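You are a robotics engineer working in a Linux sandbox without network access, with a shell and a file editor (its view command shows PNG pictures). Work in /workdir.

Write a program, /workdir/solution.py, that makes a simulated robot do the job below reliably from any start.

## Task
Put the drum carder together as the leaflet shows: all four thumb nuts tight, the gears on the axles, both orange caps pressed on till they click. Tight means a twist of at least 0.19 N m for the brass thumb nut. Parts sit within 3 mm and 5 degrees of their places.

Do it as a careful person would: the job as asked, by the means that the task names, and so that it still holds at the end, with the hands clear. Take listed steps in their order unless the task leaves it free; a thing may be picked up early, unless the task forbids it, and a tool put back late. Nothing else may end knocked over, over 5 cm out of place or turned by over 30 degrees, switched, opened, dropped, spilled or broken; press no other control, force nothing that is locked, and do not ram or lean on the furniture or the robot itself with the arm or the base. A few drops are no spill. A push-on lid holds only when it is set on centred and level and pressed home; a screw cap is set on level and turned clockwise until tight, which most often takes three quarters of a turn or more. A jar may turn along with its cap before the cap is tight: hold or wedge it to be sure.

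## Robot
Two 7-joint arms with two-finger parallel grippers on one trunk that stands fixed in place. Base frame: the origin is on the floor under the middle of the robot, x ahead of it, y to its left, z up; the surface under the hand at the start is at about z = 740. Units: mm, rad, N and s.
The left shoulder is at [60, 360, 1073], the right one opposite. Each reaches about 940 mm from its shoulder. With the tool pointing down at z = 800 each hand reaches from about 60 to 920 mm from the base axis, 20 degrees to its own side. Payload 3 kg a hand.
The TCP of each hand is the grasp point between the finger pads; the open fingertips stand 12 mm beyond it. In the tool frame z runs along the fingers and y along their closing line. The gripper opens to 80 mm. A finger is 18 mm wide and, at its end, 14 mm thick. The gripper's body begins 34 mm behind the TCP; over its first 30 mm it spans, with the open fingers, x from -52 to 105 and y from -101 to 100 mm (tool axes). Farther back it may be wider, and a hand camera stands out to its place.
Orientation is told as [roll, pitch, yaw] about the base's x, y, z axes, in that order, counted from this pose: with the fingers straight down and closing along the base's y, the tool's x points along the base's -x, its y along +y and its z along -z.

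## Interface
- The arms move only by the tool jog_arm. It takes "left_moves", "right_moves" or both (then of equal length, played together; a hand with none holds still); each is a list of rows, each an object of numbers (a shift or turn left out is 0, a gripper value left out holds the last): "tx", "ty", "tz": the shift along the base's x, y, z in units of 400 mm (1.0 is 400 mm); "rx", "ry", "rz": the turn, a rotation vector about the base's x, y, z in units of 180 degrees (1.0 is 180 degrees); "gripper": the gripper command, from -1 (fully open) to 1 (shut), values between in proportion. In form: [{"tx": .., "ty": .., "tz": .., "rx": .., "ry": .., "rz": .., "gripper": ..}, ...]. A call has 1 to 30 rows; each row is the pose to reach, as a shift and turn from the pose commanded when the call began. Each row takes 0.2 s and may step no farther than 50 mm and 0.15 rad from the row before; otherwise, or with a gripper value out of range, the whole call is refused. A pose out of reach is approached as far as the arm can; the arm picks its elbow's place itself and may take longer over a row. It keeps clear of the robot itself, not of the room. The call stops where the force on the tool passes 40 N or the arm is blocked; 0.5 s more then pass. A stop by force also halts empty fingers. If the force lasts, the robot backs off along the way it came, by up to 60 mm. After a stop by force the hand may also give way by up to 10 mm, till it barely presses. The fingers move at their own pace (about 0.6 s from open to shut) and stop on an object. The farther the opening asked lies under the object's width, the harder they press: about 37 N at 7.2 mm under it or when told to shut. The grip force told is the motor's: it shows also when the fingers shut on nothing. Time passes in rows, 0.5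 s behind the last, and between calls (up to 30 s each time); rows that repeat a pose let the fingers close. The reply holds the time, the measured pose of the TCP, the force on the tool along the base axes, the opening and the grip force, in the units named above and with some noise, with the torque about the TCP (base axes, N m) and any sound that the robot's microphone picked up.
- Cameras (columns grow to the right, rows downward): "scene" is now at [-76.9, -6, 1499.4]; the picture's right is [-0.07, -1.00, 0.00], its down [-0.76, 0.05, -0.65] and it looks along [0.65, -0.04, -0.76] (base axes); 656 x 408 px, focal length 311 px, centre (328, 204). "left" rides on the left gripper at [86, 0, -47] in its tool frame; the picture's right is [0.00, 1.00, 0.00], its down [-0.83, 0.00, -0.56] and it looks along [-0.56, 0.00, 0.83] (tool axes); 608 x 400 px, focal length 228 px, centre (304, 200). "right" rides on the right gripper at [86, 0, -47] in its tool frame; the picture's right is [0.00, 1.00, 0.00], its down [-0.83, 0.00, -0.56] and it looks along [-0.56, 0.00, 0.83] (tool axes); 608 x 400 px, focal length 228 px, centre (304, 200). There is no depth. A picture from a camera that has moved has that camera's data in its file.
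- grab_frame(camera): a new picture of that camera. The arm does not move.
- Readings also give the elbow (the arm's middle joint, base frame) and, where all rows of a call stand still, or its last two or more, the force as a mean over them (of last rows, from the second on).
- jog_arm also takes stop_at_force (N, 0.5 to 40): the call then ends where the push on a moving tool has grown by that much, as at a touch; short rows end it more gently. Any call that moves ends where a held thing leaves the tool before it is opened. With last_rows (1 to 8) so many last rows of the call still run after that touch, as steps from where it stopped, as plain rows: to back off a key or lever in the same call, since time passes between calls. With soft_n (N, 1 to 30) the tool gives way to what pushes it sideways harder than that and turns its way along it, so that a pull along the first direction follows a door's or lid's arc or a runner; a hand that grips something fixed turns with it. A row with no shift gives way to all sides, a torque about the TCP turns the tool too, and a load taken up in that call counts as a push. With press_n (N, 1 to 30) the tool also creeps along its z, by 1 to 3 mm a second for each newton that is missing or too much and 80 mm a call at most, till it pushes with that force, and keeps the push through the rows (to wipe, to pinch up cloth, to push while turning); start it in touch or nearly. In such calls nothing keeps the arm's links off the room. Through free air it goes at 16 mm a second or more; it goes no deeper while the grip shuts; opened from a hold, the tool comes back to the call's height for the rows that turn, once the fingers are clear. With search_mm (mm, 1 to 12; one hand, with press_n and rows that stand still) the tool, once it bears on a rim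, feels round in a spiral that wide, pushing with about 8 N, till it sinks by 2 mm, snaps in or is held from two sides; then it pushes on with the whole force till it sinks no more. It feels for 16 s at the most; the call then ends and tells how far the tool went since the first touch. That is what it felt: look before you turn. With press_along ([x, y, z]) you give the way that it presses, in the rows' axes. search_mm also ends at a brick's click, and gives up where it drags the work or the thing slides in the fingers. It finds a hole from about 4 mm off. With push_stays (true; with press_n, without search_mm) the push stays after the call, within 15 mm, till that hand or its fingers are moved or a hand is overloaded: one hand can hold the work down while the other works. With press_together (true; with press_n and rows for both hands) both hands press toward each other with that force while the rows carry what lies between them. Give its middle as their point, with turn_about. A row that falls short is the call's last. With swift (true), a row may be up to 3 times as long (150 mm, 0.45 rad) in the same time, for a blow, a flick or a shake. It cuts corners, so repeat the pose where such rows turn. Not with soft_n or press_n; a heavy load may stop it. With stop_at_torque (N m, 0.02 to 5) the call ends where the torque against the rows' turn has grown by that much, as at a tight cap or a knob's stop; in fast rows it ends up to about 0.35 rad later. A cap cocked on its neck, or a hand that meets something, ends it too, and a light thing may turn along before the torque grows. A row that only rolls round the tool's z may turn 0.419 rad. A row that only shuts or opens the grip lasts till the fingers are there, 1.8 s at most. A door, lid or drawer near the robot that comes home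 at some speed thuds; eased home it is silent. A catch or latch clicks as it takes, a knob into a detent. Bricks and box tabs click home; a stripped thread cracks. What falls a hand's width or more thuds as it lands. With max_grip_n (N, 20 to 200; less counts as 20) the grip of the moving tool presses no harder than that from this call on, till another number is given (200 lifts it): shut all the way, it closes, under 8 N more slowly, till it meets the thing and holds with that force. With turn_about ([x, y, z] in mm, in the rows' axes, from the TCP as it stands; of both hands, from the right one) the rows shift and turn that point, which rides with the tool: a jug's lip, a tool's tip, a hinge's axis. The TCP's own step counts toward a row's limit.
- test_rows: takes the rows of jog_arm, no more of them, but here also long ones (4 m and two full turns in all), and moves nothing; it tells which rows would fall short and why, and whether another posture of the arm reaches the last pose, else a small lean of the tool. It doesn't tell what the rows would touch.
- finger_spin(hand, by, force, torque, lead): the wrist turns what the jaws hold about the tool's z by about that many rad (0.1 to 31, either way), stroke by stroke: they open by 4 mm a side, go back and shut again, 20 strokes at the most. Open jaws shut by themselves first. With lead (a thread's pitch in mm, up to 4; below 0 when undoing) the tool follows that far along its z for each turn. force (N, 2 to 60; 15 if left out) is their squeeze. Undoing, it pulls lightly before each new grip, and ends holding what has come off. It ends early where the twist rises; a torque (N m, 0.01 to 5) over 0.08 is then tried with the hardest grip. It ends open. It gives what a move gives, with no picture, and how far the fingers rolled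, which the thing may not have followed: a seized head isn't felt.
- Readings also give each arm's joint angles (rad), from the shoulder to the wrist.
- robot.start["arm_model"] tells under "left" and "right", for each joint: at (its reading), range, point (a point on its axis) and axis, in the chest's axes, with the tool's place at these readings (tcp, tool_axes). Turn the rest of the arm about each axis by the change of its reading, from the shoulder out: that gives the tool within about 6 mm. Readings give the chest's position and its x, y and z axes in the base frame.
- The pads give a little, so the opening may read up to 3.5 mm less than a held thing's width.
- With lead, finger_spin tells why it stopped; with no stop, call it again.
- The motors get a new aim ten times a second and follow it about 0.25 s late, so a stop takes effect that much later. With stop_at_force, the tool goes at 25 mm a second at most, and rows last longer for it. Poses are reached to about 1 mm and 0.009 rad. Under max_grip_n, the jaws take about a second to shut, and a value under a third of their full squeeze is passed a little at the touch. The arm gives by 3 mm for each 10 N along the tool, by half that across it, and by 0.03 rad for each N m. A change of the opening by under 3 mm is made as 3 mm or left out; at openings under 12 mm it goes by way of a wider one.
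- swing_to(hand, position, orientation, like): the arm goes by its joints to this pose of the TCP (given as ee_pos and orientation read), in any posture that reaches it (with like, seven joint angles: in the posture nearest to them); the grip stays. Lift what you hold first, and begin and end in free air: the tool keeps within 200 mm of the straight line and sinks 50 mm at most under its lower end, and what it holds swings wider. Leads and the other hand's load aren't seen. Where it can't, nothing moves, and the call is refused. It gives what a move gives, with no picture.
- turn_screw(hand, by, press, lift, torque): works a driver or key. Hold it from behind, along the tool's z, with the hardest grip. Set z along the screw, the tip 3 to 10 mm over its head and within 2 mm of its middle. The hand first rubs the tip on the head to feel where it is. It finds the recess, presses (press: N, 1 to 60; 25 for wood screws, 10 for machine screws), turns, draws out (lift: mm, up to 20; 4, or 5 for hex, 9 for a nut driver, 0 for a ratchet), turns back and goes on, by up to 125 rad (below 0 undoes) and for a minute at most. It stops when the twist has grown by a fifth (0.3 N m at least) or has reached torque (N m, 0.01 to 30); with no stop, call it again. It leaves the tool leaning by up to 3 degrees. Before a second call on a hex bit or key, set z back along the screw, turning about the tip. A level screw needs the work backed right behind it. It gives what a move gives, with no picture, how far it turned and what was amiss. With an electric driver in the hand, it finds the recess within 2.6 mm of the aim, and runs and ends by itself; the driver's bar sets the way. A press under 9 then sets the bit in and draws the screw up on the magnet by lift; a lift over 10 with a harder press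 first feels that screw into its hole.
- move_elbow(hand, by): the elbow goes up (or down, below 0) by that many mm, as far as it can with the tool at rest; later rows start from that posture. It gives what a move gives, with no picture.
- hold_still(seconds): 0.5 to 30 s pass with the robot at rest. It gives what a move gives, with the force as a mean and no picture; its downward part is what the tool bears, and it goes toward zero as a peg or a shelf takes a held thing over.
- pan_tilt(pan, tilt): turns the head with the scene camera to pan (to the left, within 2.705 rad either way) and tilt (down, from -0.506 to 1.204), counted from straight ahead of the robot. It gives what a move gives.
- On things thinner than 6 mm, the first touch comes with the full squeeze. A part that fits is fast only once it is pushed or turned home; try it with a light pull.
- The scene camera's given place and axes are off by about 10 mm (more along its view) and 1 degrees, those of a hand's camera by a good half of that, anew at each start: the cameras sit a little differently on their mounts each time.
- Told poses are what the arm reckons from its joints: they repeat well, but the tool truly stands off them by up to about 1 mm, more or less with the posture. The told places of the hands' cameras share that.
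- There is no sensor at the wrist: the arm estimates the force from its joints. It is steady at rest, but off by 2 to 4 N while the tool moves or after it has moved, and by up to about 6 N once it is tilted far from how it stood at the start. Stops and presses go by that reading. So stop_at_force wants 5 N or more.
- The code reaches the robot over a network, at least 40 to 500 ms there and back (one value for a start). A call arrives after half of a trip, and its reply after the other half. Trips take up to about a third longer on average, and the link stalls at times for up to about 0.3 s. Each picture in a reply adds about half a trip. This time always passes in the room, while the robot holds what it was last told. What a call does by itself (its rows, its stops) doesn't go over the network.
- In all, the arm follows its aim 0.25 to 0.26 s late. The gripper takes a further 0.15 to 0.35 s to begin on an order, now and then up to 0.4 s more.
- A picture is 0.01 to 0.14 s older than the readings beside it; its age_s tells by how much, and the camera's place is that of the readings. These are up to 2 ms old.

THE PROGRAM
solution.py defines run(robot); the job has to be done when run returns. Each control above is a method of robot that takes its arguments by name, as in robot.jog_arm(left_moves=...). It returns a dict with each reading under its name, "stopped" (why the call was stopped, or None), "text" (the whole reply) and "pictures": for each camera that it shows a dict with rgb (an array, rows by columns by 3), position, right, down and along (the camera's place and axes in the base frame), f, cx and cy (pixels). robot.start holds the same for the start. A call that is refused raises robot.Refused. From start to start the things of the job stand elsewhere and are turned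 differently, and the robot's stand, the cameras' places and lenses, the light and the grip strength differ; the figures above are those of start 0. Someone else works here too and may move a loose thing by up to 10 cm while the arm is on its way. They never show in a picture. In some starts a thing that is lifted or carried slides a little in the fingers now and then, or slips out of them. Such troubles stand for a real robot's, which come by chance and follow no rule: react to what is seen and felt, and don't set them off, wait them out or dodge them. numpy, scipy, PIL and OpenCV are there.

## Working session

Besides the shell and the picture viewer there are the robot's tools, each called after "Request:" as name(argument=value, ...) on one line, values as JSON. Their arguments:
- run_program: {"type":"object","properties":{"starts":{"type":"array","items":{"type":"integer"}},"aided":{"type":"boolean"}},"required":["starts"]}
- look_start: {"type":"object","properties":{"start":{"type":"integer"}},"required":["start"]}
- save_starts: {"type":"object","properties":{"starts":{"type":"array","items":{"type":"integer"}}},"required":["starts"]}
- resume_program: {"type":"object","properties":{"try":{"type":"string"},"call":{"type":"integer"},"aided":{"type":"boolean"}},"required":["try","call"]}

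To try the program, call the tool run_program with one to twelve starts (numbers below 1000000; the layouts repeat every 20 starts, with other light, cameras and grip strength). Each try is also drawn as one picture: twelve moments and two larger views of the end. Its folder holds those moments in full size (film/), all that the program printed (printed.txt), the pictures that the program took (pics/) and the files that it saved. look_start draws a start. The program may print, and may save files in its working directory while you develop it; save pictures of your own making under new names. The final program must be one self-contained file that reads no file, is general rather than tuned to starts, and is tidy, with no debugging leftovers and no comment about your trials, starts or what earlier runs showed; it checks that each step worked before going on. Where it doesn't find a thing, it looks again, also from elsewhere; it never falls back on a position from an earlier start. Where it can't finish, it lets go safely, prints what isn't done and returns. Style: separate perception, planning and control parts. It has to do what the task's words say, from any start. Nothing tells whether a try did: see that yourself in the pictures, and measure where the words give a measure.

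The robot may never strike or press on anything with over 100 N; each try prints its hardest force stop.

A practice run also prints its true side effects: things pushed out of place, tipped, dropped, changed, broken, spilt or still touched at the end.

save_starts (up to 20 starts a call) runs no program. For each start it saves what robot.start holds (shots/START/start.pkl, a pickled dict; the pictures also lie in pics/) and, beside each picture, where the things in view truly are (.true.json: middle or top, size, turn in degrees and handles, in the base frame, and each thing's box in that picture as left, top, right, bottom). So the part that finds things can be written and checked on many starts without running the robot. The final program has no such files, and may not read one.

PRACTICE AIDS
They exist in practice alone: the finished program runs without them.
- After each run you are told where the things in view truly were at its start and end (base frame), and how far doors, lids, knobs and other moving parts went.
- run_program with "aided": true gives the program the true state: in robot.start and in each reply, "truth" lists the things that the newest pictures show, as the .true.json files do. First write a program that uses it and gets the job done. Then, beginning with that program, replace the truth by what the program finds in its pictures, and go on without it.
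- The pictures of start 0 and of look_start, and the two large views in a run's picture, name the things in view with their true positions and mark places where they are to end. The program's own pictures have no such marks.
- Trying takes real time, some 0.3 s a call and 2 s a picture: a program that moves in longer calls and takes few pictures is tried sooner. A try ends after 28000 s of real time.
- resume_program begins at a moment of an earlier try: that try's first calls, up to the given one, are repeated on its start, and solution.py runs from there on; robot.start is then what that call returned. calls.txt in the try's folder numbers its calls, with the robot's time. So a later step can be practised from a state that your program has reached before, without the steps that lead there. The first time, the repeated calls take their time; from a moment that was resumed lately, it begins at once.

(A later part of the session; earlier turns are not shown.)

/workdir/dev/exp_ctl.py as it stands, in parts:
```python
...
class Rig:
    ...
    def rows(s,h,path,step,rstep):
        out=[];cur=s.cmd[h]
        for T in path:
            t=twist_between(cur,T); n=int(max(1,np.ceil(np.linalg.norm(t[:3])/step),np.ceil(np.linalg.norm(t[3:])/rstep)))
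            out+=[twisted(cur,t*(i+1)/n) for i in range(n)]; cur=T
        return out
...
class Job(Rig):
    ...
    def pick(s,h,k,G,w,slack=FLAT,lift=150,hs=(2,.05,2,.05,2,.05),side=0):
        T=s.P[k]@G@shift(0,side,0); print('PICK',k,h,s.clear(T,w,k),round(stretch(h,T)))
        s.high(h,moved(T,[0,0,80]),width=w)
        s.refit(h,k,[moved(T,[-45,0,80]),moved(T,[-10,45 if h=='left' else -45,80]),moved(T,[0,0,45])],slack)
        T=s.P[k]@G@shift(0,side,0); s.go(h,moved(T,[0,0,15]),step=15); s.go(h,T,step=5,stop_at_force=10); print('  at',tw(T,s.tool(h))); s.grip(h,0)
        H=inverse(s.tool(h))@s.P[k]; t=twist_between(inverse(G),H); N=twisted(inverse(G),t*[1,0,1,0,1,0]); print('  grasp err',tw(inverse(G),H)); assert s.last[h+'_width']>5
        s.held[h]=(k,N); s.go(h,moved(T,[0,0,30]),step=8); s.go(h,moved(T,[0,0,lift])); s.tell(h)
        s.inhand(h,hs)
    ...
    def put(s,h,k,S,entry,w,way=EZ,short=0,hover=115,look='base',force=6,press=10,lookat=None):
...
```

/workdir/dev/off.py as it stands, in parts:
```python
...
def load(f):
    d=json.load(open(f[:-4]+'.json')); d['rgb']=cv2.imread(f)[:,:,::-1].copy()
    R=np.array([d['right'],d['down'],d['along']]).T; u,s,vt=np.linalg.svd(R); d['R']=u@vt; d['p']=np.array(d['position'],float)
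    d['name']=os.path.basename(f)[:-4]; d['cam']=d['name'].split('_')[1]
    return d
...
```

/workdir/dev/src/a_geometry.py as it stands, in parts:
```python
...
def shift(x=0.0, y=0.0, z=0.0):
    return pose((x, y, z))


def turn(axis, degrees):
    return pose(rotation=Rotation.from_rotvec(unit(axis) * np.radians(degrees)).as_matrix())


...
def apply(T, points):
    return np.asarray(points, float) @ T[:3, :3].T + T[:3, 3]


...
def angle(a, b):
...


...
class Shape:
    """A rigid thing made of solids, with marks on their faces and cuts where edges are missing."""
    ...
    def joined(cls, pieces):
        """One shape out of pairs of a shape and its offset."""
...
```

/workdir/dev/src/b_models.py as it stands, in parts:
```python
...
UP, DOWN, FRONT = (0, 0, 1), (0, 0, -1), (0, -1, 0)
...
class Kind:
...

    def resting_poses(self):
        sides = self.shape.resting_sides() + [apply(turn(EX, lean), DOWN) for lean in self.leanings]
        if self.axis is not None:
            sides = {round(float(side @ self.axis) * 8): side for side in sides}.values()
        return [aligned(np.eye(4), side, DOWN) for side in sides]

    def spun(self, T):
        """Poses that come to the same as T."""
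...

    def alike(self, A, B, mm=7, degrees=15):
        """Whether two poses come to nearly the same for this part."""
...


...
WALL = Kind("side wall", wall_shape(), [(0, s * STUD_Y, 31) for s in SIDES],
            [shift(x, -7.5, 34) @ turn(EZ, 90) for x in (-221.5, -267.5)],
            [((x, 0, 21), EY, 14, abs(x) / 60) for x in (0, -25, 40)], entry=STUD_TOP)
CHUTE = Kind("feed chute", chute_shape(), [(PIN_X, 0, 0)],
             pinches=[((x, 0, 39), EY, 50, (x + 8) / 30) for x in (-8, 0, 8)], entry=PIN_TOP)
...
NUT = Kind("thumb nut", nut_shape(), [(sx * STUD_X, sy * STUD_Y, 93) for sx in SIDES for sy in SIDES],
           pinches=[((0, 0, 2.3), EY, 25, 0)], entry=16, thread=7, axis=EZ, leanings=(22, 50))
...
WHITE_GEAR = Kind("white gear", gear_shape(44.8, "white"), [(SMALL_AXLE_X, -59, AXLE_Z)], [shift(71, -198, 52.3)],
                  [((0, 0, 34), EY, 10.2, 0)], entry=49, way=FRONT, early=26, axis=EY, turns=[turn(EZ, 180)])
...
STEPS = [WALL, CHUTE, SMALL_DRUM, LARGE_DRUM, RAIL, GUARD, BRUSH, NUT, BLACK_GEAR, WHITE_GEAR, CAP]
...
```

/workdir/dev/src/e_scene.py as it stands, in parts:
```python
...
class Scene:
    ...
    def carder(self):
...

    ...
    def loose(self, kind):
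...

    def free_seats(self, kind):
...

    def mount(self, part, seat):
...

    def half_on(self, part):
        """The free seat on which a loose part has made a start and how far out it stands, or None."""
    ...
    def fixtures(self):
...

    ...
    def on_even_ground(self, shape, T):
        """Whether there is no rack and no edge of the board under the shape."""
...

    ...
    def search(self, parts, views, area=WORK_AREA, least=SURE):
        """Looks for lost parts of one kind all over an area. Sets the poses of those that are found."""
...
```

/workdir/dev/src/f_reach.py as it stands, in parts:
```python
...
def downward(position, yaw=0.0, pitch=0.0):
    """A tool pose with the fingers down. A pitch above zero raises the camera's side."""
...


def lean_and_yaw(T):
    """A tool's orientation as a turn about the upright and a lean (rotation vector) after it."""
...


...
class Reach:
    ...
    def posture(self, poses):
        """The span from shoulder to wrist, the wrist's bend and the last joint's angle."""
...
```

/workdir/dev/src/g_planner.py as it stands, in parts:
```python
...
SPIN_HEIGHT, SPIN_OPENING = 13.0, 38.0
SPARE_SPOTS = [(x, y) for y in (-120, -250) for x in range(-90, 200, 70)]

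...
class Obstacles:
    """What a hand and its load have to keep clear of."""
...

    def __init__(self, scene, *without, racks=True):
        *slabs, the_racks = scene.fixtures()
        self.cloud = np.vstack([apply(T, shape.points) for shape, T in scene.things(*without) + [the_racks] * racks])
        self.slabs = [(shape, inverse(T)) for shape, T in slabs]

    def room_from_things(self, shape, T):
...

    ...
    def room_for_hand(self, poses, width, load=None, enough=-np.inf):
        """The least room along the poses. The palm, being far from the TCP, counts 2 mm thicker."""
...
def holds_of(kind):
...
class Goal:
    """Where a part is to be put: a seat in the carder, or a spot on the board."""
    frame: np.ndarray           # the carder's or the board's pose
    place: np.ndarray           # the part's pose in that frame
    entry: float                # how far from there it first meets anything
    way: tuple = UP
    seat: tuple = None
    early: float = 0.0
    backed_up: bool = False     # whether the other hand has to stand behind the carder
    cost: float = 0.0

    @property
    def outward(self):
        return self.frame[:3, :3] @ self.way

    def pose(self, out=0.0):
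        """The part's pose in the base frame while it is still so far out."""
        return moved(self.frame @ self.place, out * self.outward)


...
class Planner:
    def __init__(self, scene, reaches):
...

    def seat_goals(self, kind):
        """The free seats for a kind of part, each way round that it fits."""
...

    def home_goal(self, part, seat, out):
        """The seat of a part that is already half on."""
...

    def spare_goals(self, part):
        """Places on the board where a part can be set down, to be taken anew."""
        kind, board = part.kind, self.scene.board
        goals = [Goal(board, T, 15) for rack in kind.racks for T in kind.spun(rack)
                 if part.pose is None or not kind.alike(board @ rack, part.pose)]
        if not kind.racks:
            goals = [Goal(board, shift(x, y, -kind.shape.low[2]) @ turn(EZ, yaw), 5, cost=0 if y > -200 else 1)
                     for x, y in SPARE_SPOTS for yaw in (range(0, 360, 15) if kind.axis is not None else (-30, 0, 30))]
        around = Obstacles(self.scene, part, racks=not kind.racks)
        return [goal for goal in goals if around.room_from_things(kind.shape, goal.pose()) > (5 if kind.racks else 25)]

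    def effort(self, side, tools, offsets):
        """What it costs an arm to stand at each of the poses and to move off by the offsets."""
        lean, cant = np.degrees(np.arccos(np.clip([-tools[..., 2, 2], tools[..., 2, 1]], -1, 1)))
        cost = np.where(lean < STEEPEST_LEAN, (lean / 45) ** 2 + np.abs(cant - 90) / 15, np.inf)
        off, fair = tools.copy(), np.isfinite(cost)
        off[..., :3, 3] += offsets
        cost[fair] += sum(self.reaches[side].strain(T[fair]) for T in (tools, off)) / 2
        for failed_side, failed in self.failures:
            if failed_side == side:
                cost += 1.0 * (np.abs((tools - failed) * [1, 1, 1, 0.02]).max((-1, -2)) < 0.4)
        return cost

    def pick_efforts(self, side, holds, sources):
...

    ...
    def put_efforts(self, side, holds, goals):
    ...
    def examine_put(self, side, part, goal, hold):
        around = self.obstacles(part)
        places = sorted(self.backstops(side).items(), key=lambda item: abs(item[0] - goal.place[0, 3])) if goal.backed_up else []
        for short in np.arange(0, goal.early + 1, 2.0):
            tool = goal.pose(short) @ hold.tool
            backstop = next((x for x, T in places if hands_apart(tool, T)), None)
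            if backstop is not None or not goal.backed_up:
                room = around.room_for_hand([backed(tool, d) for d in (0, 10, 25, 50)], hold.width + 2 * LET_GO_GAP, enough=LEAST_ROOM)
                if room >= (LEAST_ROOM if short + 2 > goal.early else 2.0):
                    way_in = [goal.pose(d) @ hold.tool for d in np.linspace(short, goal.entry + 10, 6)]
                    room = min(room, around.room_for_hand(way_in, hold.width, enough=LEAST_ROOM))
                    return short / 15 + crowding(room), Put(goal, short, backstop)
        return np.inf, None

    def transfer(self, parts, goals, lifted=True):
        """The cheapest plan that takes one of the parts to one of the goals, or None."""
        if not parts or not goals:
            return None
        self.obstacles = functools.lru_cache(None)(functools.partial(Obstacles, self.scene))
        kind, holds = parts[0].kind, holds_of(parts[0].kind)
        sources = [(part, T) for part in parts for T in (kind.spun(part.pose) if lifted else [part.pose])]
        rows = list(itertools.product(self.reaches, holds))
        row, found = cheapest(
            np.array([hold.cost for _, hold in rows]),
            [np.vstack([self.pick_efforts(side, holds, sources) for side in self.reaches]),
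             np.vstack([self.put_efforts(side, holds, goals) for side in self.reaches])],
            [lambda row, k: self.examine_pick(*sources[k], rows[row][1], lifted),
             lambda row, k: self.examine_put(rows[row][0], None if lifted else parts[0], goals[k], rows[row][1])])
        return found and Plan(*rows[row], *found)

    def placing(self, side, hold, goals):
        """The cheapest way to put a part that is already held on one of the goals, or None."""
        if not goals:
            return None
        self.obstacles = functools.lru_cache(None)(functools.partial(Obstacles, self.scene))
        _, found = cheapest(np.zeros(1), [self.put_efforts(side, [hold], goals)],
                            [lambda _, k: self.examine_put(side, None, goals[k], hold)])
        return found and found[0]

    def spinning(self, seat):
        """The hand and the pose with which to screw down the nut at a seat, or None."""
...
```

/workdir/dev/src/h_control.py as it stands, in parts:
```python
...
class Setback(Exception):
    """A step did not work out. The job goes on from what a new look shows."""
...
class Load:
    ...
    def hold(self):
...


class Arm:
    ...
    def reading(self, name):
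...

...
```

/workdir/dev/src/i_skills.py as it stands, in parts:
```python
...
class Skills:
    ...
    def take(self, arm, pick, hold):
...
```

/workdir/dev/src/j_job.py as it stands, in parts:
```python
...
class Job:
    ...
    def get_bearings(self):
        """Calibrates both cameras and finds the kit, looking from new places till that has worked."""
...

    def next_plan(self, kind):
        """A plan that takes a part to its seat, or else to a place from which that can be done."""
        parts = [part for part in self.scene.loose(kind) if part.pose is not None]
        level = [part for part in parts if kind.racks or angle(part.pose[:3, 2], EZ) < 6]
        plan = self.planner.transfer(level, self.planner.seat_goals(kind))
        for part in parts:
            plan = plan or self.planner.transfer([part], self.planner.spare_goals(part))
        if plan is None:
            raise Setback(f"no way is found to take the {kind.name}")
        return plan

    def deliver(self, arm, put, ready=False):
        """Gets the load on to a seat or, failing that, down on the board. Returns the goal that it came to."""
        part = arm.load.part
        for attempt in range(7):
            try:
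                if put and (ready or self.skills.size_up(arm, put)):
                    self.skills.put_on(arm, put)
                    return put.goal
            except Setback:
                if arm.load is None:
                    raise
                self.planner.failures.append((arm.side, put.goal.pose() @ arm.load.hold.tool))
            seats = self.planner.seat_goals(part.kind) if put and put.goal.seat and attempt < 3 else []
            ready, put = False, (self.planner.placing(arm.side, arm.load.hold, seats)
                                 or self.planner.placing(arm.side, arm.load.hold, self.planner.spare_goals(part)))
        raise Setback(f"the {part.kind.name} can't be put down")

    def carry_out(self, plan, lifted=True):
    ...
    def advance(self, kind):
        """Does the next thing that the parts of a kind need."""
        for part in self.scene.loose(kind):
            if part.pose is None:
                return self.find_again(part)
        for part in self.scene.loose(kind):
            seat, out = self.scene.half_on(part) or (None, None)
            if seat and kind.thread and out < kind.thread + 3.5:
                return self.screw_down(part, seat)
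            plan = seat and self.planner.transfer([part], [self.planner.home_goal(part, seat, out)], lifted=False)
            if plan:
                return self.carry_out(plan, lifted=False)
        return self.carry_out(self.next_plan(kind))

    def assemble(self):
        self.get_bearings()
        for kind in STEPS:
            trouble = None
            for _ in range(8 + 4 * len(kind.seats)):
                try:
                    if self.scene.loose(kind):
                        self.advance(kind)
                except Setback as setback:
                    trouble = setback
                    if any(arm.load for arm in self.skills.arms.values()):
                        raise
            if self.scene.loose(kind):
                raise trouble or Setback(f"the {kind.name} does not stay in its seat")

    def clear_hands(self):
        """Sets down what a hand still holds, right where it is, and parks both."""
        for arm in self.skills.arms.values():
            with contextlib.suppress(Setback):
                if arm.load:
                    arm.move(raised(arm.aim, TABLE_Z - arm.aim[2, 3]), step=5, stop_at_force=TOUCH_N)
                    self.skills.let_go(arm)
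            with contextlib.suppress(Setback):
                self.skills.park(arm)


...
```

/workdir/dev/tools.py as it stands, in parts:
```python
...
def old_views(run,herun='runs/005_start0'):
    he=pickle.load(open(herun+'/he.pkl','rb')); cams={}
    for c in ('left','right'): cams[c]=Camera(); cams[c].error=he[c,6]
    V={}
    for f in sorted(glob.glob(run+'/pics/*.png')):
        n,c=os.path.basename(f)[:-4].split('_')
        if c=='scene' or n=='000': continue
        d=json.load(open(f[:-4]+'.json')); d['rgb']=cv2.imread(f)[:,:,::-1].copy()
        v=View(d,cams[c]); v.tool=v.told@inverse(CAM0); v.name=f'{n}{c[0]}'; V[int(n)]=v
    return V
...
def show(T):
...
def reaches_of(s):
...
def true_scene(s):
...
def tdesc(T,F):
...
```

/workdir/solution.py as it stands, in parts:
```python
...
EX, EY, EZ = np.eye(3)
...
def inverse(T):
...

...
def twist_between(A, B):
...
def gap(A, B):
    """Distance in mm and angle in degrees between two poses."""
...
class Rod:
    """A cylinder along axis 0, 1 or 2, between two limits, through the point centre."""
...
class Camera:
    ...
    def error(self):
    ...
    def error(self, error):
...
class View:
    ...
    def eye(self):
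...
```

```bash
cd /workdir && python - <<'EOF'
p='/workdir/dev/src/g_planner.py'
s=open(p).read()
a=s.index('    def spare_goals(self, part):'); b=s.index('    def effort(')
s=s[:a]+'''    def spare_goals(self, part):
        """Places where a part can be set down, to be taken anew: its racks, and free spots on the board."""
        kind, board = part.kind, self.scene.board
        around = Obstacles(self.scene, part, racks=False)
        goals = [Goal(board, T, 15) for rack in kind.racks for T in kind.spun(rack)
                 if around.room_from_things(kind.shape, board @ rack) > 5
                 and (part.pose is None or not kind.alike(board @ rack, part.pose))]
        around, spots = Obstacles(self.scene, part, foreseen=True), []
        for (x, y), yaw in itertools.product(SPARE_SPOTS, (0,) if kind.axis is EZ else (0, 45, -45) if kind.stands else ()):
            T = shift(x, y, -kind.shape.low[2]) @ turn(EZ, yaw)
            if around.room_from_things(kind.shape, board @ T) > 22 and self.scene.on_even_ground(kind.shape, board @ T):
                farthest = max(np.linalg.norm(reach.shoulder - apply(board, T[:3, 3])) for reach in self.reaches.values())
                spots.append((farthest / 200 + (around.room_from_things(ELBOW_ROOM, board @ shift(x, y)) < 0), T))
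        spots.sort(key=lambda spot: spot[0])
        return goals + [Goal(board, T, 5, cost=cost - spots[0][0]) for cost, spot in spots[:8]
                        for T in (kind.spun(spot) if kind.axis is EZ else [spot])]

    def hemmed_in(self, part):
        """Whether a hand from above will find no room at a part once the carder stands."""
        around = Obstacles(self.scene, foreseen=True)
        return not any(around.room_for_hand([downward(part.pose[:3, 3] + 15 * EZ, yaw)], 42) > 5 for yaw in range(0, 360, 15))

'''+s[b:]
s=s.replace('''    def __init__(self, scene, *without, racks=True):
        *slabs, the_racks = scene.fixtures()
        self.cloud = np.vstack([apply(T, shape.points) for shape, T in scene.things(*without) + [the_racks] * racks])
''','''    def __init__(self, scene, *without, racks=True, foreseen=False):
        """With foreseen, the carder counts as built up to its nuts."""
        *slabs, the_racks = scene.fixtures()
        things = scene.things(*without) + [the_racks] * racks + [(FRAME_BUILT, scene.carder)] * foreseen
        self.cloud = np.vstack([apply(T, shape.points) for shape, T in things])
''')
s=s.replace("SPARE_SPOTS = [(x, y) for y in (-120, -250) for x in range(-90, 200, 70)]","""SPARE_SPOTS = list(itertools.product(range(-245, 250, 35), range(-250, -90, 30)))
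ELBOW_ROOM = Shape([Rod(2, 108, (45, 150))], grain=100.0)
FRAME_BUILT = Shape.joined([(kind.shape, np.array(seat)) for kind in STEPS[:STEPS.index(NUT) + 1] for seat in kind.seats])""")
s=s.replace("        around = self.obstacles(part)\n        places","        around = self.obstacles(part, foreseen=goal.seat is None)\n        places")
open(p,'w').write(s)
p='/workdir/dev/src/b_models.py'
s=open(p).read()
s=s.replace('''    def resting_poses(self):''','''    @property
    def stands(self):
        """Whether it stays put on the bare board, the same way up as in the carder."""
        return self.way == UP and self.axis is not EY

    def resting_poses(self):''')
open(p,'w').write(s)
p='/workdir/dev/src/j_job.py'
s=open(p).read()
a=s.index('    def assemble(self):'); b=s.index('    def clear_hands(')
s=s[:a]+'''    def persist(self, step, wanting, tries):
        """Repeats a step while something is wanting. Returns the last setback, if there was one."""
        trouble = None
        for _ in range(tries):
            try:
                if wanting():
                    step()
            except Setback as setback:
                trouble = setback
                if any(arm.load for arm in self.skills.arms.values()):
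                    raise
        return trouble

    def hemmed_nuts(self):
        return [part for part in self.scene.loose(NUT) if part.pose is not None and self.planner.hemmed_in(part)]

    def assemble(self):
        self.get_bearings()
        self.persist(lambda: self.carry_out(self.relay(self.hemmed_nuts())), self.hemmed_nuts, 6)
        for kind in STEPS:
            trouble = self.persist(lambda: self.advance(kind), lambda: self.scene.loose(kind), 8 + 4 * len(kind.seats))
            if self.scene.loose(kind):
                raise trouble or Setback(f"the {kind.name} does not stay in its seat")

'''+s[b:]
a=s.index('    def next_plan(self, kind):'); b=s.index('    def deliver(')
s=s[:a]+'''    def relay(self, parts):
        """A plan that sets one of the parts down where it is easier to take."""
        for part in parts:
            plan = self.planner.transfer([part], self.planner.spare_goals(part))
            if plan:
                return plan
        raise Setback(f"no way is found to take the {parts[0].kind.name}")

'''+s[b:]
s=s.replace('''        return self.carry_out(self.next_plan(kind))
''','''        level = [part for part in self.scene.loose(kind) if kind.racks or angle(part.pose[:3, 2], EZ) < 6]
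        return self.carry_out(self.planner.transfer(level, self.planner.seat_goals(kind)) or self.relay(self.scene.loose(kind)))
''')
open(p,'w').write(s)
EOF
cat > dev/plan_test.py <<'EOF'
exec(open('dev/tools.py').read())
import time
def relay(pl,sc,parts,tag):
    t=time.time()
    for q in parts:
        P=pl.transfer([q],pl.spare_goals(q))
        if P:
            print(f'  {tag} {q.kind.name:12s}',P.side[0],'tilt %.0f'%angle(q.pose[:3,2],EZ),'pick',tdesc(P.pick.pose@P.hold.tool,sc.board),'o%.0f'%P.pick.opening,'| put',tdesc(P.put.goal.pose()@P.hold.tool,sc.board),round(time.time()-t,1))
            q.pose=P.put.goal.pose(); return q
    print('  NONE',tag,parts[0].kind.name)
for s in map(int,sys.argv[1:]):
    sc=true_scene(s); pl=Planner(sc,reaches_of(s)); print('start',s,sc.board[:2,3])
    for q in sc.loose(NUT):
        if pl.hemmed_in(q): relay(pl,sc,[q],'early')
    for kind in STEPS:
        for _ in kind.seats:
            t=time.time(); parts=sc.loose(kind)
            flat=[p for p in parts if kind.racks or angle(p.pose[:3,2],EZ)<6]
            P=pl.transfer(flat,pl.seat_goals(kind))
            if P is None:
                q=relay(pl,sc,parts,'relay')
                if q: P=pl.transfer([q],pl.seat_goals(kind))
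            if P is None: print(' ',kind.name,'NONE',round(time.time()-t,1)); part,seat=parts[0],sc.free_seats(kind)[0]
            else:
                part,seat=P.pick.part,P.put.goal.seat
                print(f'  {kind.name:12s}',P.side[0],'pick',tdesc(P.pick.pose@P.hold.tool,sc.board),'o%.0f'%P.pick.opening,'| put',tdesc(P.put.goal.pose()@P.hold.tool,sc.carder),'short',P.put.short,'bs',P.put.backstop,'gc %.1f'%P.put.goal.cost,round(time.time()-t,1))
            if kind is NUT:
                part.pose=sc.carder@shift(*seat)@shift(z=7); f=pl.spinning(seat); print('     spin',f and (f[0],tdesc(f[1],sc.carder)) or 'NONE')
            if kind is WHITE_GEAR and P:
                part.pose=P.put.goal.pose(P.put.short); P=pl.transfer([part],[pl.home_goal(part,*sc.half_on(part))],lifted=False); print('     home',P and (P.side,tdesc(P.put.goal.pose()@P.hold.tool,sc.carder)) or 'NONE')
            sc.mount(part,seat)
    sys.stdout.flush()
EOF
export OMP_NUM_THREADS=1; python dev/plan_test.py 1 5 8 14 > /tmp/a.txt 2>&1 & python dev/plan_test.py 17 18 13 > /tmp/b.txt 2>&1; wait; cat /tmp/a.txt /tmp/b.txt > /tmp/c.txt;  grep -E "start|NONE|Error|early|relay|home|line" /tmp/c.txt | cut -c1-130; grep -A9 "brush" /tmp/b.txt | head -12
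```

```text
start 1 [650.8  -25.13]
  early thumb nut    l tilt 0 pick [  66 -142   15] y-63 l[-9 -5] o34 | put [  -1 -220   15] y-10 l[ -2 -10] 2.4
  early thumb nut    l tilt 0 pick [  20 -151   15] y81 l[-10   2] o41 | put [ -35 -159   15] y90 l[-10   0] 2.3
     home NONE
start 5 [600.8  -75.13]
  relay feed chute   r tilt 10 pick [-186 -299   39] y-161 l[10  0] o66 | put [ -78 -220   42] y180 l[0 0] 0.4
     home NONE
start 8 [ 600.8  -125.13]
  early thumb nut    l tilt 0 pick [  83 -152   17] y-70 l[-19  -7] o41 | put [-246 -247   17] y-80 l[-20  -3] 11.0
  relay thumb nut    r tilt 37 pick [-119 -286   10] y-90 l[22  0] o41 | put [-244 -249   15] y-130 l[-11  10] 0.7
     home NONE
start 14 [ 650.8  -125.13]
  early thumb nut    l tilt 0 pick [  -6 -219   15] y-13 l[-1 -5] o41 | put [   0 -249   15] y-100 l[-5  1] 1.2
  early thumb nut    r tilt 0 pick [  41 -155   17] y79 l[-20   4] o41 | put [  -3 -191   17] y-150 l[ 10 -17] 13.3
     home NONE
start 17 [700.8  -75.13]
  NONE early thumb nut
  relay side wall    l tilt 0 pick [-268   -8   58] y90 l[5 0] o30 | put [-222   -8   58] y90 l[5 0] 0.4
  side wall NONE 0.4
  relay thumb nut    r tilt 38 pick [ -43 -286   10] y-90 l[23  0] o41 | put [-244 -251   15] y140 l[10 11] 0.7
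     home NONE
start 18 [ 650.8  -125.13]
  early thumb nut    l tilt 0 pick [  83 -148   15] y-82 l[-15  -2] o41 | put [ -35 -248   15] y-100 l[-15   3] 6.8
  early thumb nut    l tilt 0 pick [  31 -153   17] y75 l[-19   5] o41 | put [  36 -253   17] y-70 l[19  7] 13.7
  relay thumb nut    r tilt 11 pick [-130 -286    9] y90 l[6 0] o41 | put [-246 -250   15] y170 l[-1 -5] 2.5
     home NONE
start 13 [700.8  -25.13]
  early thumb nut    l tilt 0 pick [  73 -128   15] y-56 l[-4 -3] o41 | put [  -1 -220   15] y-10 l[-1 -5] 1.8
  relay feed chute   l tilt 52 pick [-229 -320   36] y-93 l[42 -2] o66 | put [ -41 -166   42] y45 l[ 7 -7] 0.8
     home NONE
  brush bar    r pick [-118 -235   18] y-90 l[0 0] o30 | put [ 76 -36  87] y-90 l[0 0] short 4.0 bs None gc 0.0 1.3
  thumb nut    r pick [ -10 -174   15] y117 l[0 0] o41 | put [-76 -34 108] y60 l[0 0] short 0.0 bs None gc 0.0 0.7
     spin ('right', '[-76 -34 106] y90 l[0 0]')
  thumb nut    r pick [ -39 -245   15] y71 l[0 0] o41 | put [ 76 -34 108] y50 l[0 0] short 0.0 bs None gc 0.0 0.2
     spin ('right', '[ 76 -34 106] y135 l[0 0]')
  thumb nut    r pick [ 168 -156   15] y84 l[-10   1] o41 | put [ 75  34 108] y170 l[ -2 -10] short 0.0 bs None gc 0.0 0.6
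     spin ('right', '[ 76  34 106] y-165 l[0 0]')
  relay thumb nut    r tilt 38 pick [ -43 -286   10] y-90 l[23  0] o41 | put [-244 -251   15] y140 l[10 11] 0.7
  thumb nut    r pick [-244 -250   15] y160 l[3 9] o41 | put [-75  33 108] y130 l[8 6] short 0.0 bs None gc 0.0 0.9
     spin ('right', '[-76  34 106] y90 l[0 0]')
--
  brush bar    r pick [-118 -162   18] y-90 l[0 0] o30 | put [76 36 87] y-90 l[0 0] short 4.0 bs None gc 0.0 0.9
```

```bash
cd /workdir && python - <<'EOF'
p='/workdir/dev/src/g_planner.py'
s=open(p).read()
a=s.index('    def spare_goals(self, part):'); b=s.index('    def hemmed_in(')
s=s[:a]+'''    def spare_goals(self, part):
        """Places where a part can be set down, to be taken anew: its racks, and free spots on the board."""
        kind, board = part.kind, self.scene.board
        parts, around = Obstacles(self.scene, part, racks=False), Obstacles(self.scene, part, foreseen=True)
        places = [T for T in kind.racks if parts.room_from_things(kind.shape, board @ T) > 5]
        for (x, y), yaw in itertools.product(SPARE_SPOTS, (0,) if kind.axis is EZ else (0, 45, -45, 90) if kind.stands else ()):
            T = shift(x, y, -kind.shape.low[2]) @ turn(EZ, yaw)
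            if around.room_from_things(kind.shape, board @ T) > 18 and self.scene.on_even_ground(kind.shape, board @ T):
                places.append(T)

        def cost(T):
            farthest = max(np.linalg.norm(reach.shoulder - apply(board, T[:3, 3])) for reach in self.reaches.values())
            return farthest / 200 + (around.room_from_things(ELBOW_ROOM, board @ shift(*T[:2, 3])) < 0)

        places = [(cost(T), T) for T in places if part.pose is None or not kind.alike(board @ T, part.pose)]
        return [Goal(board, T, 10, cost=drawback) for drawback, place in sorted(places, key=lambda place: place[0])[:8]
                for T in kind.spun(place)]

'''+s[b:]
s=s.replace('''        sources = [(part, T) for part in parts for T in (kind.spun(part.pose) if lifted else [part.pose])]
''','''        sources = [(part, T) for part in parts for T in (kind.spun(part.pose) if lifted else [part.pose])]
        if not lifted:
            holds = [replace(hold, tool=inverse(parts[0].pose) @ T @ hold.tool) for hold in holds for T in kind.spun(parts[0].pose)]
''')
open(p,'w').write(s)
p='/workdir/dev/src/j_job.py'
s=open(p).read()
s=s.replace('''    def hemmed_nuts(self):
        return [part for part in self.scene.loose(NUT) if part.pose is not None and self.planner.hemmed_in(part)]

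''','')
s=s.replace('''        self.persist(lambda: self.carry_out(self.relay(self.hemmed_nuts())), self.hemmed_nuts, 6)
''','''        for nut in self.scene.loose(NUT):
            self.persist(lambda: self.carry_out(self.relay([nut])), lambda: nut.pose is not None and self.planner.hemmed_in(nut), 2)
''')
open(p,'w').write(s)
EOF
cat > dev/hooks.py <<'EOF'


# ---------------- development hooks (not part of the final program)
import os, pickle, time, traceback
np.set_printoptions(precision=1, suppress=True, linewidth=200)
_LOG = open('log.txt', 'a'); _J = {}; _VIEWS = []
def log(*a):
    j = _J.get('job'); _LOG.write(f"{j.skills.link.state['time'] if j else 0:7.1f} #{_J.get('calls', 0):<4d} " + ' '.join(map(str, a)) + '\n'); _LOG.flush()
def _tw(A, B):
    t = twist_between(A, B); return np.r_[t[:3], np.degrees(t[3:])]
def _rel(F, T): return _tw(np.eye(4), inverse(F) @ T)
def _td(T, F):
    l, y = lean_and_yaw(inverse(F) @ T); return f"{np.round((inverse(F) @ T)[:3, 3]).astype(int)} y{y:.0f} l{np.degrees(l[:2]).round().astype(int)}"
def _wrap(owner, name, before=None, after=None):
    f = getattr(owner, name) if not isinstance(owner, dict) else owner[name]
    def g(*a, **k):
        t = time.process_time(); memo = before(*a, **k) if before else None
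        try: r = f(*a, **k)
        except Setback as e:
            if not getattr(e, 'told', 0): e.told = 1; log('!! SETBACK in', name, ':', str(e)[:200])
            raise
        if after: after(r, memo, time.process_time() - t, *a, **k)
        return r
    if isinstance(owner, dict): owner[name] = g
    else: setattr(owner, name, g)
def _act(r, m, t, link, control, **k):
    _J['calls'] = _J.get('calls', 0) + 1; st = link.state
    heard = re.search(r'heard:.*', st['text'])
    if heard: log('   HEARD', heard[0][:100])
    if st['stopped'] and not re.search('changed by as much as was asked', st['stopped']): log('   stopped:', st['stopped'][:260])
    if control != 'jog_arm': log('   ', control, st.get('fingers rolled'), st.get(k.get('hand', 'left') + '_torque'), st.get(k.get('hand', 'left') + '_ee_pos'), st.get(k.get('hand', 'left') + '_width'))
    for s in ('left', 'right'):
        if np.linalg.norm(st[s + '_force']) > 12 and not _J.get('quiet'): log('   force', s, st[s + '_force'])
_wrap(Link, 'act', after=_act)
def _look(v, m, t, arm):
    _J['calls'] = _J.get('calls', 0) + 1; v.name = len(_VIEWS)
    _VIEWS.append(dict(side=arm.side, told=v.told, width=v.width, err=arm.camera.error, call=_J['calls'], time=arm.link.state['time'], load=arm.load and (arm.load.part.kind.name, arm.load.pose), scene=_scene_data()))
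    pickle.dump(_VIEWS[-1], open('views.pkl', 'ab'))
_wrap(Arm, 'look', after=_look)
def _moved(r, m, t, arm, *poses, **k):
    d = gap(poses[-1], arm.tool)
    if not r and 'press_n' not in k and (d[0] > 4 or d[1] > 2) and not _J.get('quiet'): log('   off by', np.array(d), arm.side, np.array(arm.reading('joint angles')).round(2).tolist(), np.round(arm.reach.posture(poses[-1]), 2).tolist())
_wrap(Arm, 'move', after=_moved)
_wrap(Arm, 'go'); _wrap(Skills, 'travel'); _wrap(Skills, 'put_on'); _wrap(Skills, 'take'); _wrap(Job, 'advance'); _wrap(Job, 'relay'); _wrap(Skills, 'size_up')
def _scene_data():
    sc = _J['job'].scene
    return dict(board=sc.board, base=sc.base.pose, parts=[(p.pose, p.seat, p.last_seen) for p in sc.parts])
def _checkpoint():
    j = _J['job']; A = j.skills.arms
    if any(a.load for a in A.values()): return
    os.makedirs('/workdir/dev/ckpt', exist_ok=True); st = j.skills.link.state
    key = '%.1f_%.0f' % (st['time'], st['left_ee_pos'][0] + st['right_ee_pos'][1])
    pickle.dump(dict(scene=_scene_data(), calls=_J.get('calls', 0), arms={s: (a.aim, a.camera.error, a.easy_posture) for s, a in A.items()}, model=_J['model']), open(f'/workdir/dev/ckpt/{key}.pkl', 'wb'))
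def _plan(job, plan, lifted=True):
    sc = job.scene; g = plan.put.goal
    log('PLAN', plan.pick.part.kind.name, plan.side, 'pick', _td(plan.pick.pose @ plan.hold.tool, sc.board), 'o%.0f' % plan.pick.opening, '| put', _td(g.pose() @ plan.hold.tool, g.frame), 'short', plan.put.short, 'bs', plan.put.backstop, 'seat' if g.seat else 'SPARE', '' if lifted else 'HOME')
_wrap(Job, 'carry_out', before=_plan)
_wrap(Job, 'advance', before=lambda job, kind: (_checkpoint(), log('==', kind.name)))
_wrap(Job, 'find_again', before=lambda job, part: log('FIND AGAIN', part.kind.name, part.last_seen), after=lambda r, m, t, job, part: log('  found', _rel(job.scene.board, part.pose), 'cpu %.0f' % t))
_wrap(Job, 'screw_down', before=lambda job, part, seat: log('SCREW', seat))
_wrap(Planner, 'transfer', after=lambda r, m, t, *a, **k: (t > 8 or not r) and a[1] and log('  planner cpu %.0f' % t, bool(r)))
_wrap(Planner, 'placing', after=lambda r, m, t, pl, side, hold, goals: goals and log('  placing', r and (_td(r.goal.pose() @ hold.tool, r.goal.frame), r.short, r.goal.seat)))
_wrap(Scene, 'take_stock', after=lambda r, m, t, sc, v: log('stock', r, 'cpu %.0f' % t, _tw(np.eye(4), sc.board), [p.kind.name for p in sc.parts if p.pose is None]))
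_wrap(globals(), 'calibrate', after=lambda r, m, t, c, v: log('calibrate', r, c.error[:3], np.degrees(c.error[3:]), 'cpu %.0f' % t))
def _rating(r, m, t, sc, *a): _J['rating'] = r[1]
_wrap(Scene, 'settle', after=_rating); _wrap(Scene, 'trace', after=_rating)
_wrap(Scene, 'trace', after=lambda r, m, t, sc, part, starts, v: log('   trace', len(starts), 'r%.2f' % r[1], _rel(sc.carder, r[0]), 'v', v[-1].name))
_wrap(Scene, 'search', after=lambda r, m, t, sc, parts, v, *a: log('   search', parts[0].kind.name, r, 'cpu %.0f' % t))
_wrap(Scene, 'follow', before=lambda sc, p, v: p.pose, after=lambda r, m, t, sc, p, v: log('   follow', r and _tw(m, p.pose), 'r%.2f' % _J['rating'], 'v', v[-1].name))
def _fit(r, m, t, shape, *a, **k):
    if _J.get('job') and shape is _J['job'].scene.assembly: _J['cscore'] = max(_J.get('cscore', 0), r.score)
_wrap(globals(), 'fit_edges', after=_fit)
def _fc(sc, v): _J['cscore'] = 0; return sc.carder
_wrap(Scene, 'follow_carder', before=_fc, after=lambda r, m, t, sc, v: log('   carder', r, _rel(m, sc.carder)[[0, 1, 2, 5]], 's%.2f' % _J['cscore'], 'v', v[-1].name, 'cpu %.0f' % t if t > 3 else ''))
_wrap(Scene, 'axle_shift', after=lambda r, *a: log('   axle shift %.1f' % r))
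_wrap(Scene, 'mount', after=lambda r, m, t, sc, p, seat: log('MOUNTED', p.kind.name, seat))
_wrap(globals(), 'seen_in_hand', after=lambda r, m, t, shape, starts, v: log('   in hand', _tw(starts[0], r.pose)[[0, 2, 4]], 's%.2f' % r.score, r.count, len(starts), 'v', v[-1].name))
_wrap(Skills, 'check_grip', before=lambda sk, arm, part, hold, planned: log('   grip', arm.width, 'err', _tw(planned, inverse(arm.tool) @ part.pose)))
def _where(arm, tag):
    g = _J.get('goal')
    if g and arm.load: log('  ', tag, _rel(g.frame @ pose(g.place[:3, 3]), arm.tool @ arm.load.pose @ pose(rotation=g.place[:3, :3].T)), 'F', arm.force)
_wrap(Skills, 'put_on', before=lambda sk, arm, put: _J.update(goal=put.goal), after=lambda *a: _J.update(goal=None))
_wrap(Skills, 'line_up', after=lambda r, m, t, sk, arm, g: _where(arm, 'lined up'))
_wrap(Arm, 'feel_in', before=lambda arm, *a: _where(arm, 'CAUGHT'), after=lambda r, m, t, arm, *a: _where(arm, 'felt'))
_wrap(Skills, 'let_go', before=lambda sk, arm: _where(arm, 'letting go'))
def _snap(sk, arm, g): _J['quiet'] = _J['push'] = 1
_wrap(Skills, 'snap_on', before=_snap, after=lambda *a: _J.update(quiet=0, push=0))
_wrap(Arm, 'move', after=lambda r, m, t, arm, *a, **k: _J.get('push') and _where(arm, 'push'))
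_run, _init, _bearings = run, Job.__init__, Job.get_bearings
def _job_init(job, robot):
    st = robot.start; state = None
    if st['time'] > 0:
        state = pickle.load(open('/workdir/dev/ckpt/%.1f_%.0f.pkl' % (st['time'], st['left_ee_pos'][0] + st['right_ee_pos'][1]), 'rb'))
        st.setdefault('arm_model', state['model']); st['arm_model'] = state['model']
    _init(job, robot); _J.update(job=job, model=st['arm_model'])
    if state:
        sc, d = job.scene, state['scene']; sc.board, sc.base.pose = d['board'], d['base']; _J['calls'] = state['calls']
        for p, (T, seat, last) in zip(sc.parts, d['parts']):
            p.pose, p.last_seen = T, last
            if seat: sc.mount(p, seat)
        for s, a in job.skills.arms.items(): a.aim, a.camera.error, a.easy_posture = state['arms'][s]
        job.get_bearings = lambda: None
Job.__init__ = _job_init
def run(robot):
    try: _run(robot)
    except Exception: log(traceback.format_exc()); print(traceback.format_exc()[-400:])
    log('END')
EOF
cat > dev/build.sh <<'EOF'
cat /workdir/dev/src/*.py /workdir/dev/hooks.py ${1:-/dev/null} > /workdir/solution.py && python -c "import ast;ast.parse(open('/workdir/solution.py').read())"
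EOF
sed -i 's/v=View(d,cams\[c\]); v.tool=v.told@inverse(CAM0)/v=View(d,cams[c])/' dev/tools.py
export OMP_NUM_THREADS=1; python dev/plan_test.py 17 > /tmp/b.txt 2>&1;  grep -E "start|NONE|Error|early|relay|home|line|wall" /tmp/b.txt | cut -c1-130; sh dev/build.sh; pip list 2>/dev/null | grep -iE "flake|lint"
```

```text
start 17 [700.8  -75.13]
  NONE early thumb nut
  side wall    l pick [-222  -33   58] y90 l[5 0] o30 | put [-25 -34  55] y-0 l[ 0 -5] short 0.0 bs None gc 0.0 0.8
  relay side wall    l tilt 0 pick [-268   -8   58] y90 l[5 0] o30 | put [-222   -8   58] y90 l[5 0] 0.4
  side wall NONE 0.4
  relay thumb nut    r tilt 38 pick [ -43 -286   10] y-90 l[23  0] o41 | put [-209 -249   15] y-160 l[-5 14] 0.5
     home ('left', '[-51 -59  94] y0 l[0 0]')
```

```bash
cd /workdir && python - <<'EOF'
p='/workdir/dev/src/g_planner.py'
s=open(p).read()
a=s.index('        def cost(T):\n            farthest'); b=s.index('    def hemmed_in(')
s=s[:a]+'''        holds, seats = holds_of(kind)[::5], self.seat_goals(kind)
        puts = {side: self.put_efforts(side, holds, seats).min(1) for side in self.reaches}

        def onward_cost(T):
            sources = [(part, P) for P in kind.spun(board @ T)[::6]]
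            return (min((self.pick_efforts(side, holds, sources).min(1) + puts[side]).min() for side in self.reaches)
                    + (around.room_from_things(ELBOW_ROOM, board @ shift(*T[:2, 3])) < 0))

        places = [(min(9.0, onward_cost(T)), T) for T in places if part.pose is None or not kind.alike(board @ T, part.pose)]
        return [Goal(board, T, 10, cost=cost) for cost, place in sorted(places, key=lambda place: place[0])[:12]
                for T in kind.spun(place)]

'''+s[b:]
open(p,'w').write(s)
EOF
export OMP_NUM_THREADS=1; python dev/plan_test.py 17 > /tmp/b.txt 2>&1 & python dev/plan_test.py 18 > /tmp/a.txt 2>&1; wait;  cat /tmp/a.txt /tmp/b.txt | grep -E "start|NONE|Error|early|relay|home|line|wall" | cut -c1-130; sh dev/build.sh
```

```text
start 18 [ 650.8  -125.13]
  early thumb nut    r tilt 0 pick [  83 -148   15] y-82 l[-15  -2] o41 | put [-245 -192   15] y100 l[15  3] 7.3
  early thumb nut    l tilt 0 pick [  31 -153   17] y85 l[-20   2] o41 | put [ -69 -133   17] y-60 l[17 10] 16.0
  side wall    l pick [-268   -7   58] y90 l[-5  0] o30 | put [  0 -34  55] y-0 l[0 5] short 0.0 bs None gc 0.0 1.1
  side wall    r pick [-222   -8   58] y-90 l[15  0] o30 | put [-1 34 55] y-180 l[  0 -15] short 0.0 bs None gc 0.0 0.1
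  relay thumb nut    r tilt 11 pick [-130 -286    9] y90 l[6 0] o41 | put [-246 -250   15] y170 l[-1 -5] 5.7
     home ('left', '[-51 -59  94] y0 l[0 0]')
start 17 [700.8  -75.13]
  NONE early thumb nut
  side wall    l pick [-222  -33   58] y90 l[5 0] o30 | put [-25 -34  55] y-0 l[ 0 -5] short 0.0 bs None gc 0.0 0.8
  relay side wall    l tilt 0 pick [-268  -32   64] y-90 l[0 0] o30 | put [-222  -32   64] y-90 l[0 0] 3.8
  side wall NONE 3.8
  relay thumb nut    r tilt 38 pick [ -43 -286   10] y-90 l[23  0] o41 | put [-209 -249   15] y-160 l[-5 14] 1.3
     home ('left', '[-51 -59  94] y0 l[0 0]')
```

```bash
cd /workdir && cat > /tmp/t4.py <<'EOF'
exec(open('dev/tools.py').read())
sc=true_scene(17); pl=Planner(sc,reaches_of(17)); a,b=sc.loose(WALL); sc.mount(a,WALL.seats[0])
print([np.round(apply(inverse(sc.board),p.pose[:3,3])) for p in sc.loose(NUT)+sc.loose(CHUTE)])
for g in pl.spare_goals(b): print(show(g.place),g.cost)
H=holds_of(WALL)
for side in ('left','right'): print(side,pl.put_efforts(side,H,pl.seat_goals(WALL)).min(),pl.put_efforts(side,H[::5],pl.seat_goals(WALL)).min(),len(H))
around=Obstacles(sc,b,foreseen=True)
for y in (-100,-130,-160): print(y,[round(around.room_from_things(WALL.shape,sc.board@shift(x,y,31))) for x in range(-140,180,35)])
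EOF
python /tmp/t4.py
```

```text
[array([ -43., -282.,    3.]), array([ -39., -245.,    7.]), array([ 168., -157.,    7.]), array([ -10., -174.,    7.]), array([-222., -310.,   -7.])]
[   0. -130.   31.] zyx [0. 0. 0.] 1.0
[  35. -130.   31.] zyx [0. 0. 0.] 1.0
[-221.5   -7.5   34. ] zyx [90.  0.  0.] 9.0
left inf inf 270
right 0.0 0.0 270
-100 [-3, -2, -2, 6, 10, 10, 10, 10, 16, 0]
-130 [-7, -7, -1, 17, 25, 25, 10, 7, 7, -7]
-160 [-7, -7, -7, -7, -5, -5, -5, -7, -7, -7]
```

```bash
cd /workdir && python - <<'EOF'
p='/workdir/dev/src/g_planner.py'
s=open(p).read()
s=s.replace("Obstacles(self.scene, part, racks=False), Obstacles(self.scene, part, foreseen=True)","Obstacles(self.scene, part, racks=False), Obstacles(self.scene, part, foreseen=kind is NUT)")
s=s.replace("around = self.obstacles(part, foreseen=goal.seat is None)","around = self.obstacles(part, foreseen=part.kind is NUT and goal.seat is None)")
s=s.replace("self.examine_put(rows[row][0], None if lifted else parts[0], goals[k], rows[row][1])","self.examine_put(rows[row][0], parts[0], goals[k], rows[row][1])")
s=s.replace("def placing(self, side, hold, goals):","def placing(self, side, part, hold, goals):").replace("self.examine_put(side, None, goals[k], hold)","self.examine_put(side, part, goals[k], hold)")
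open(p,'w').write(s)
p='/workdir/dev/src/j_job.py'
s=open(p).read()
s=s.replace("placing(arm.side, arm.load.hold,","placing(arm.side, part, arm.load.hold,")
open(p,'w').write(s)
p='/workdir/dev/hooks.py'
s=open(p).read()
s=s.replace("pl, side, hold, goals:","pl, side, part, hold, goals:")
open(p,'w').write(s)
EOF
export OMP_NUM_THREADS=1; timeout 200 python dev/plan_test.py 17 > /tmp/b.txt 2>&1;  cat /tmp/b.txt | grep -E "start|NONE|Error|early|relay|home|line|wall" | cut -c1-130; sh dev/build.sh
```

```text
start 17 [700.8  -75.13]
  NONE early thumb nut
  side wall    l pick [-222  -33   58] y90 l[5 0] o30 | put [-25 -34  55] y-0 l[ 0 -5] short 0.0 bs None gc 0.0 1.2
  relay side wall    l tilt 0 pick [-268   -8   58] y90 l[5 0] o30 | put [   0 -130   55] y-0 l[ 0 -5] 0.5
  side wall    r pick [   0 -130   55] y180 l[ 0 -5] o30 | put [ 0 34 55] y180 l[ 0 -5] short 0.0 bs None gc 0.0 0.7
  relay thumb nut    r tilt 38 pick [ -43 -286   10] y-90 l[23  0] o41 | put [-209 -249   15] y-160 l[-5 14] 1.2
     home ('left', '[-51 -59  94] y0 l[0 0]')
```

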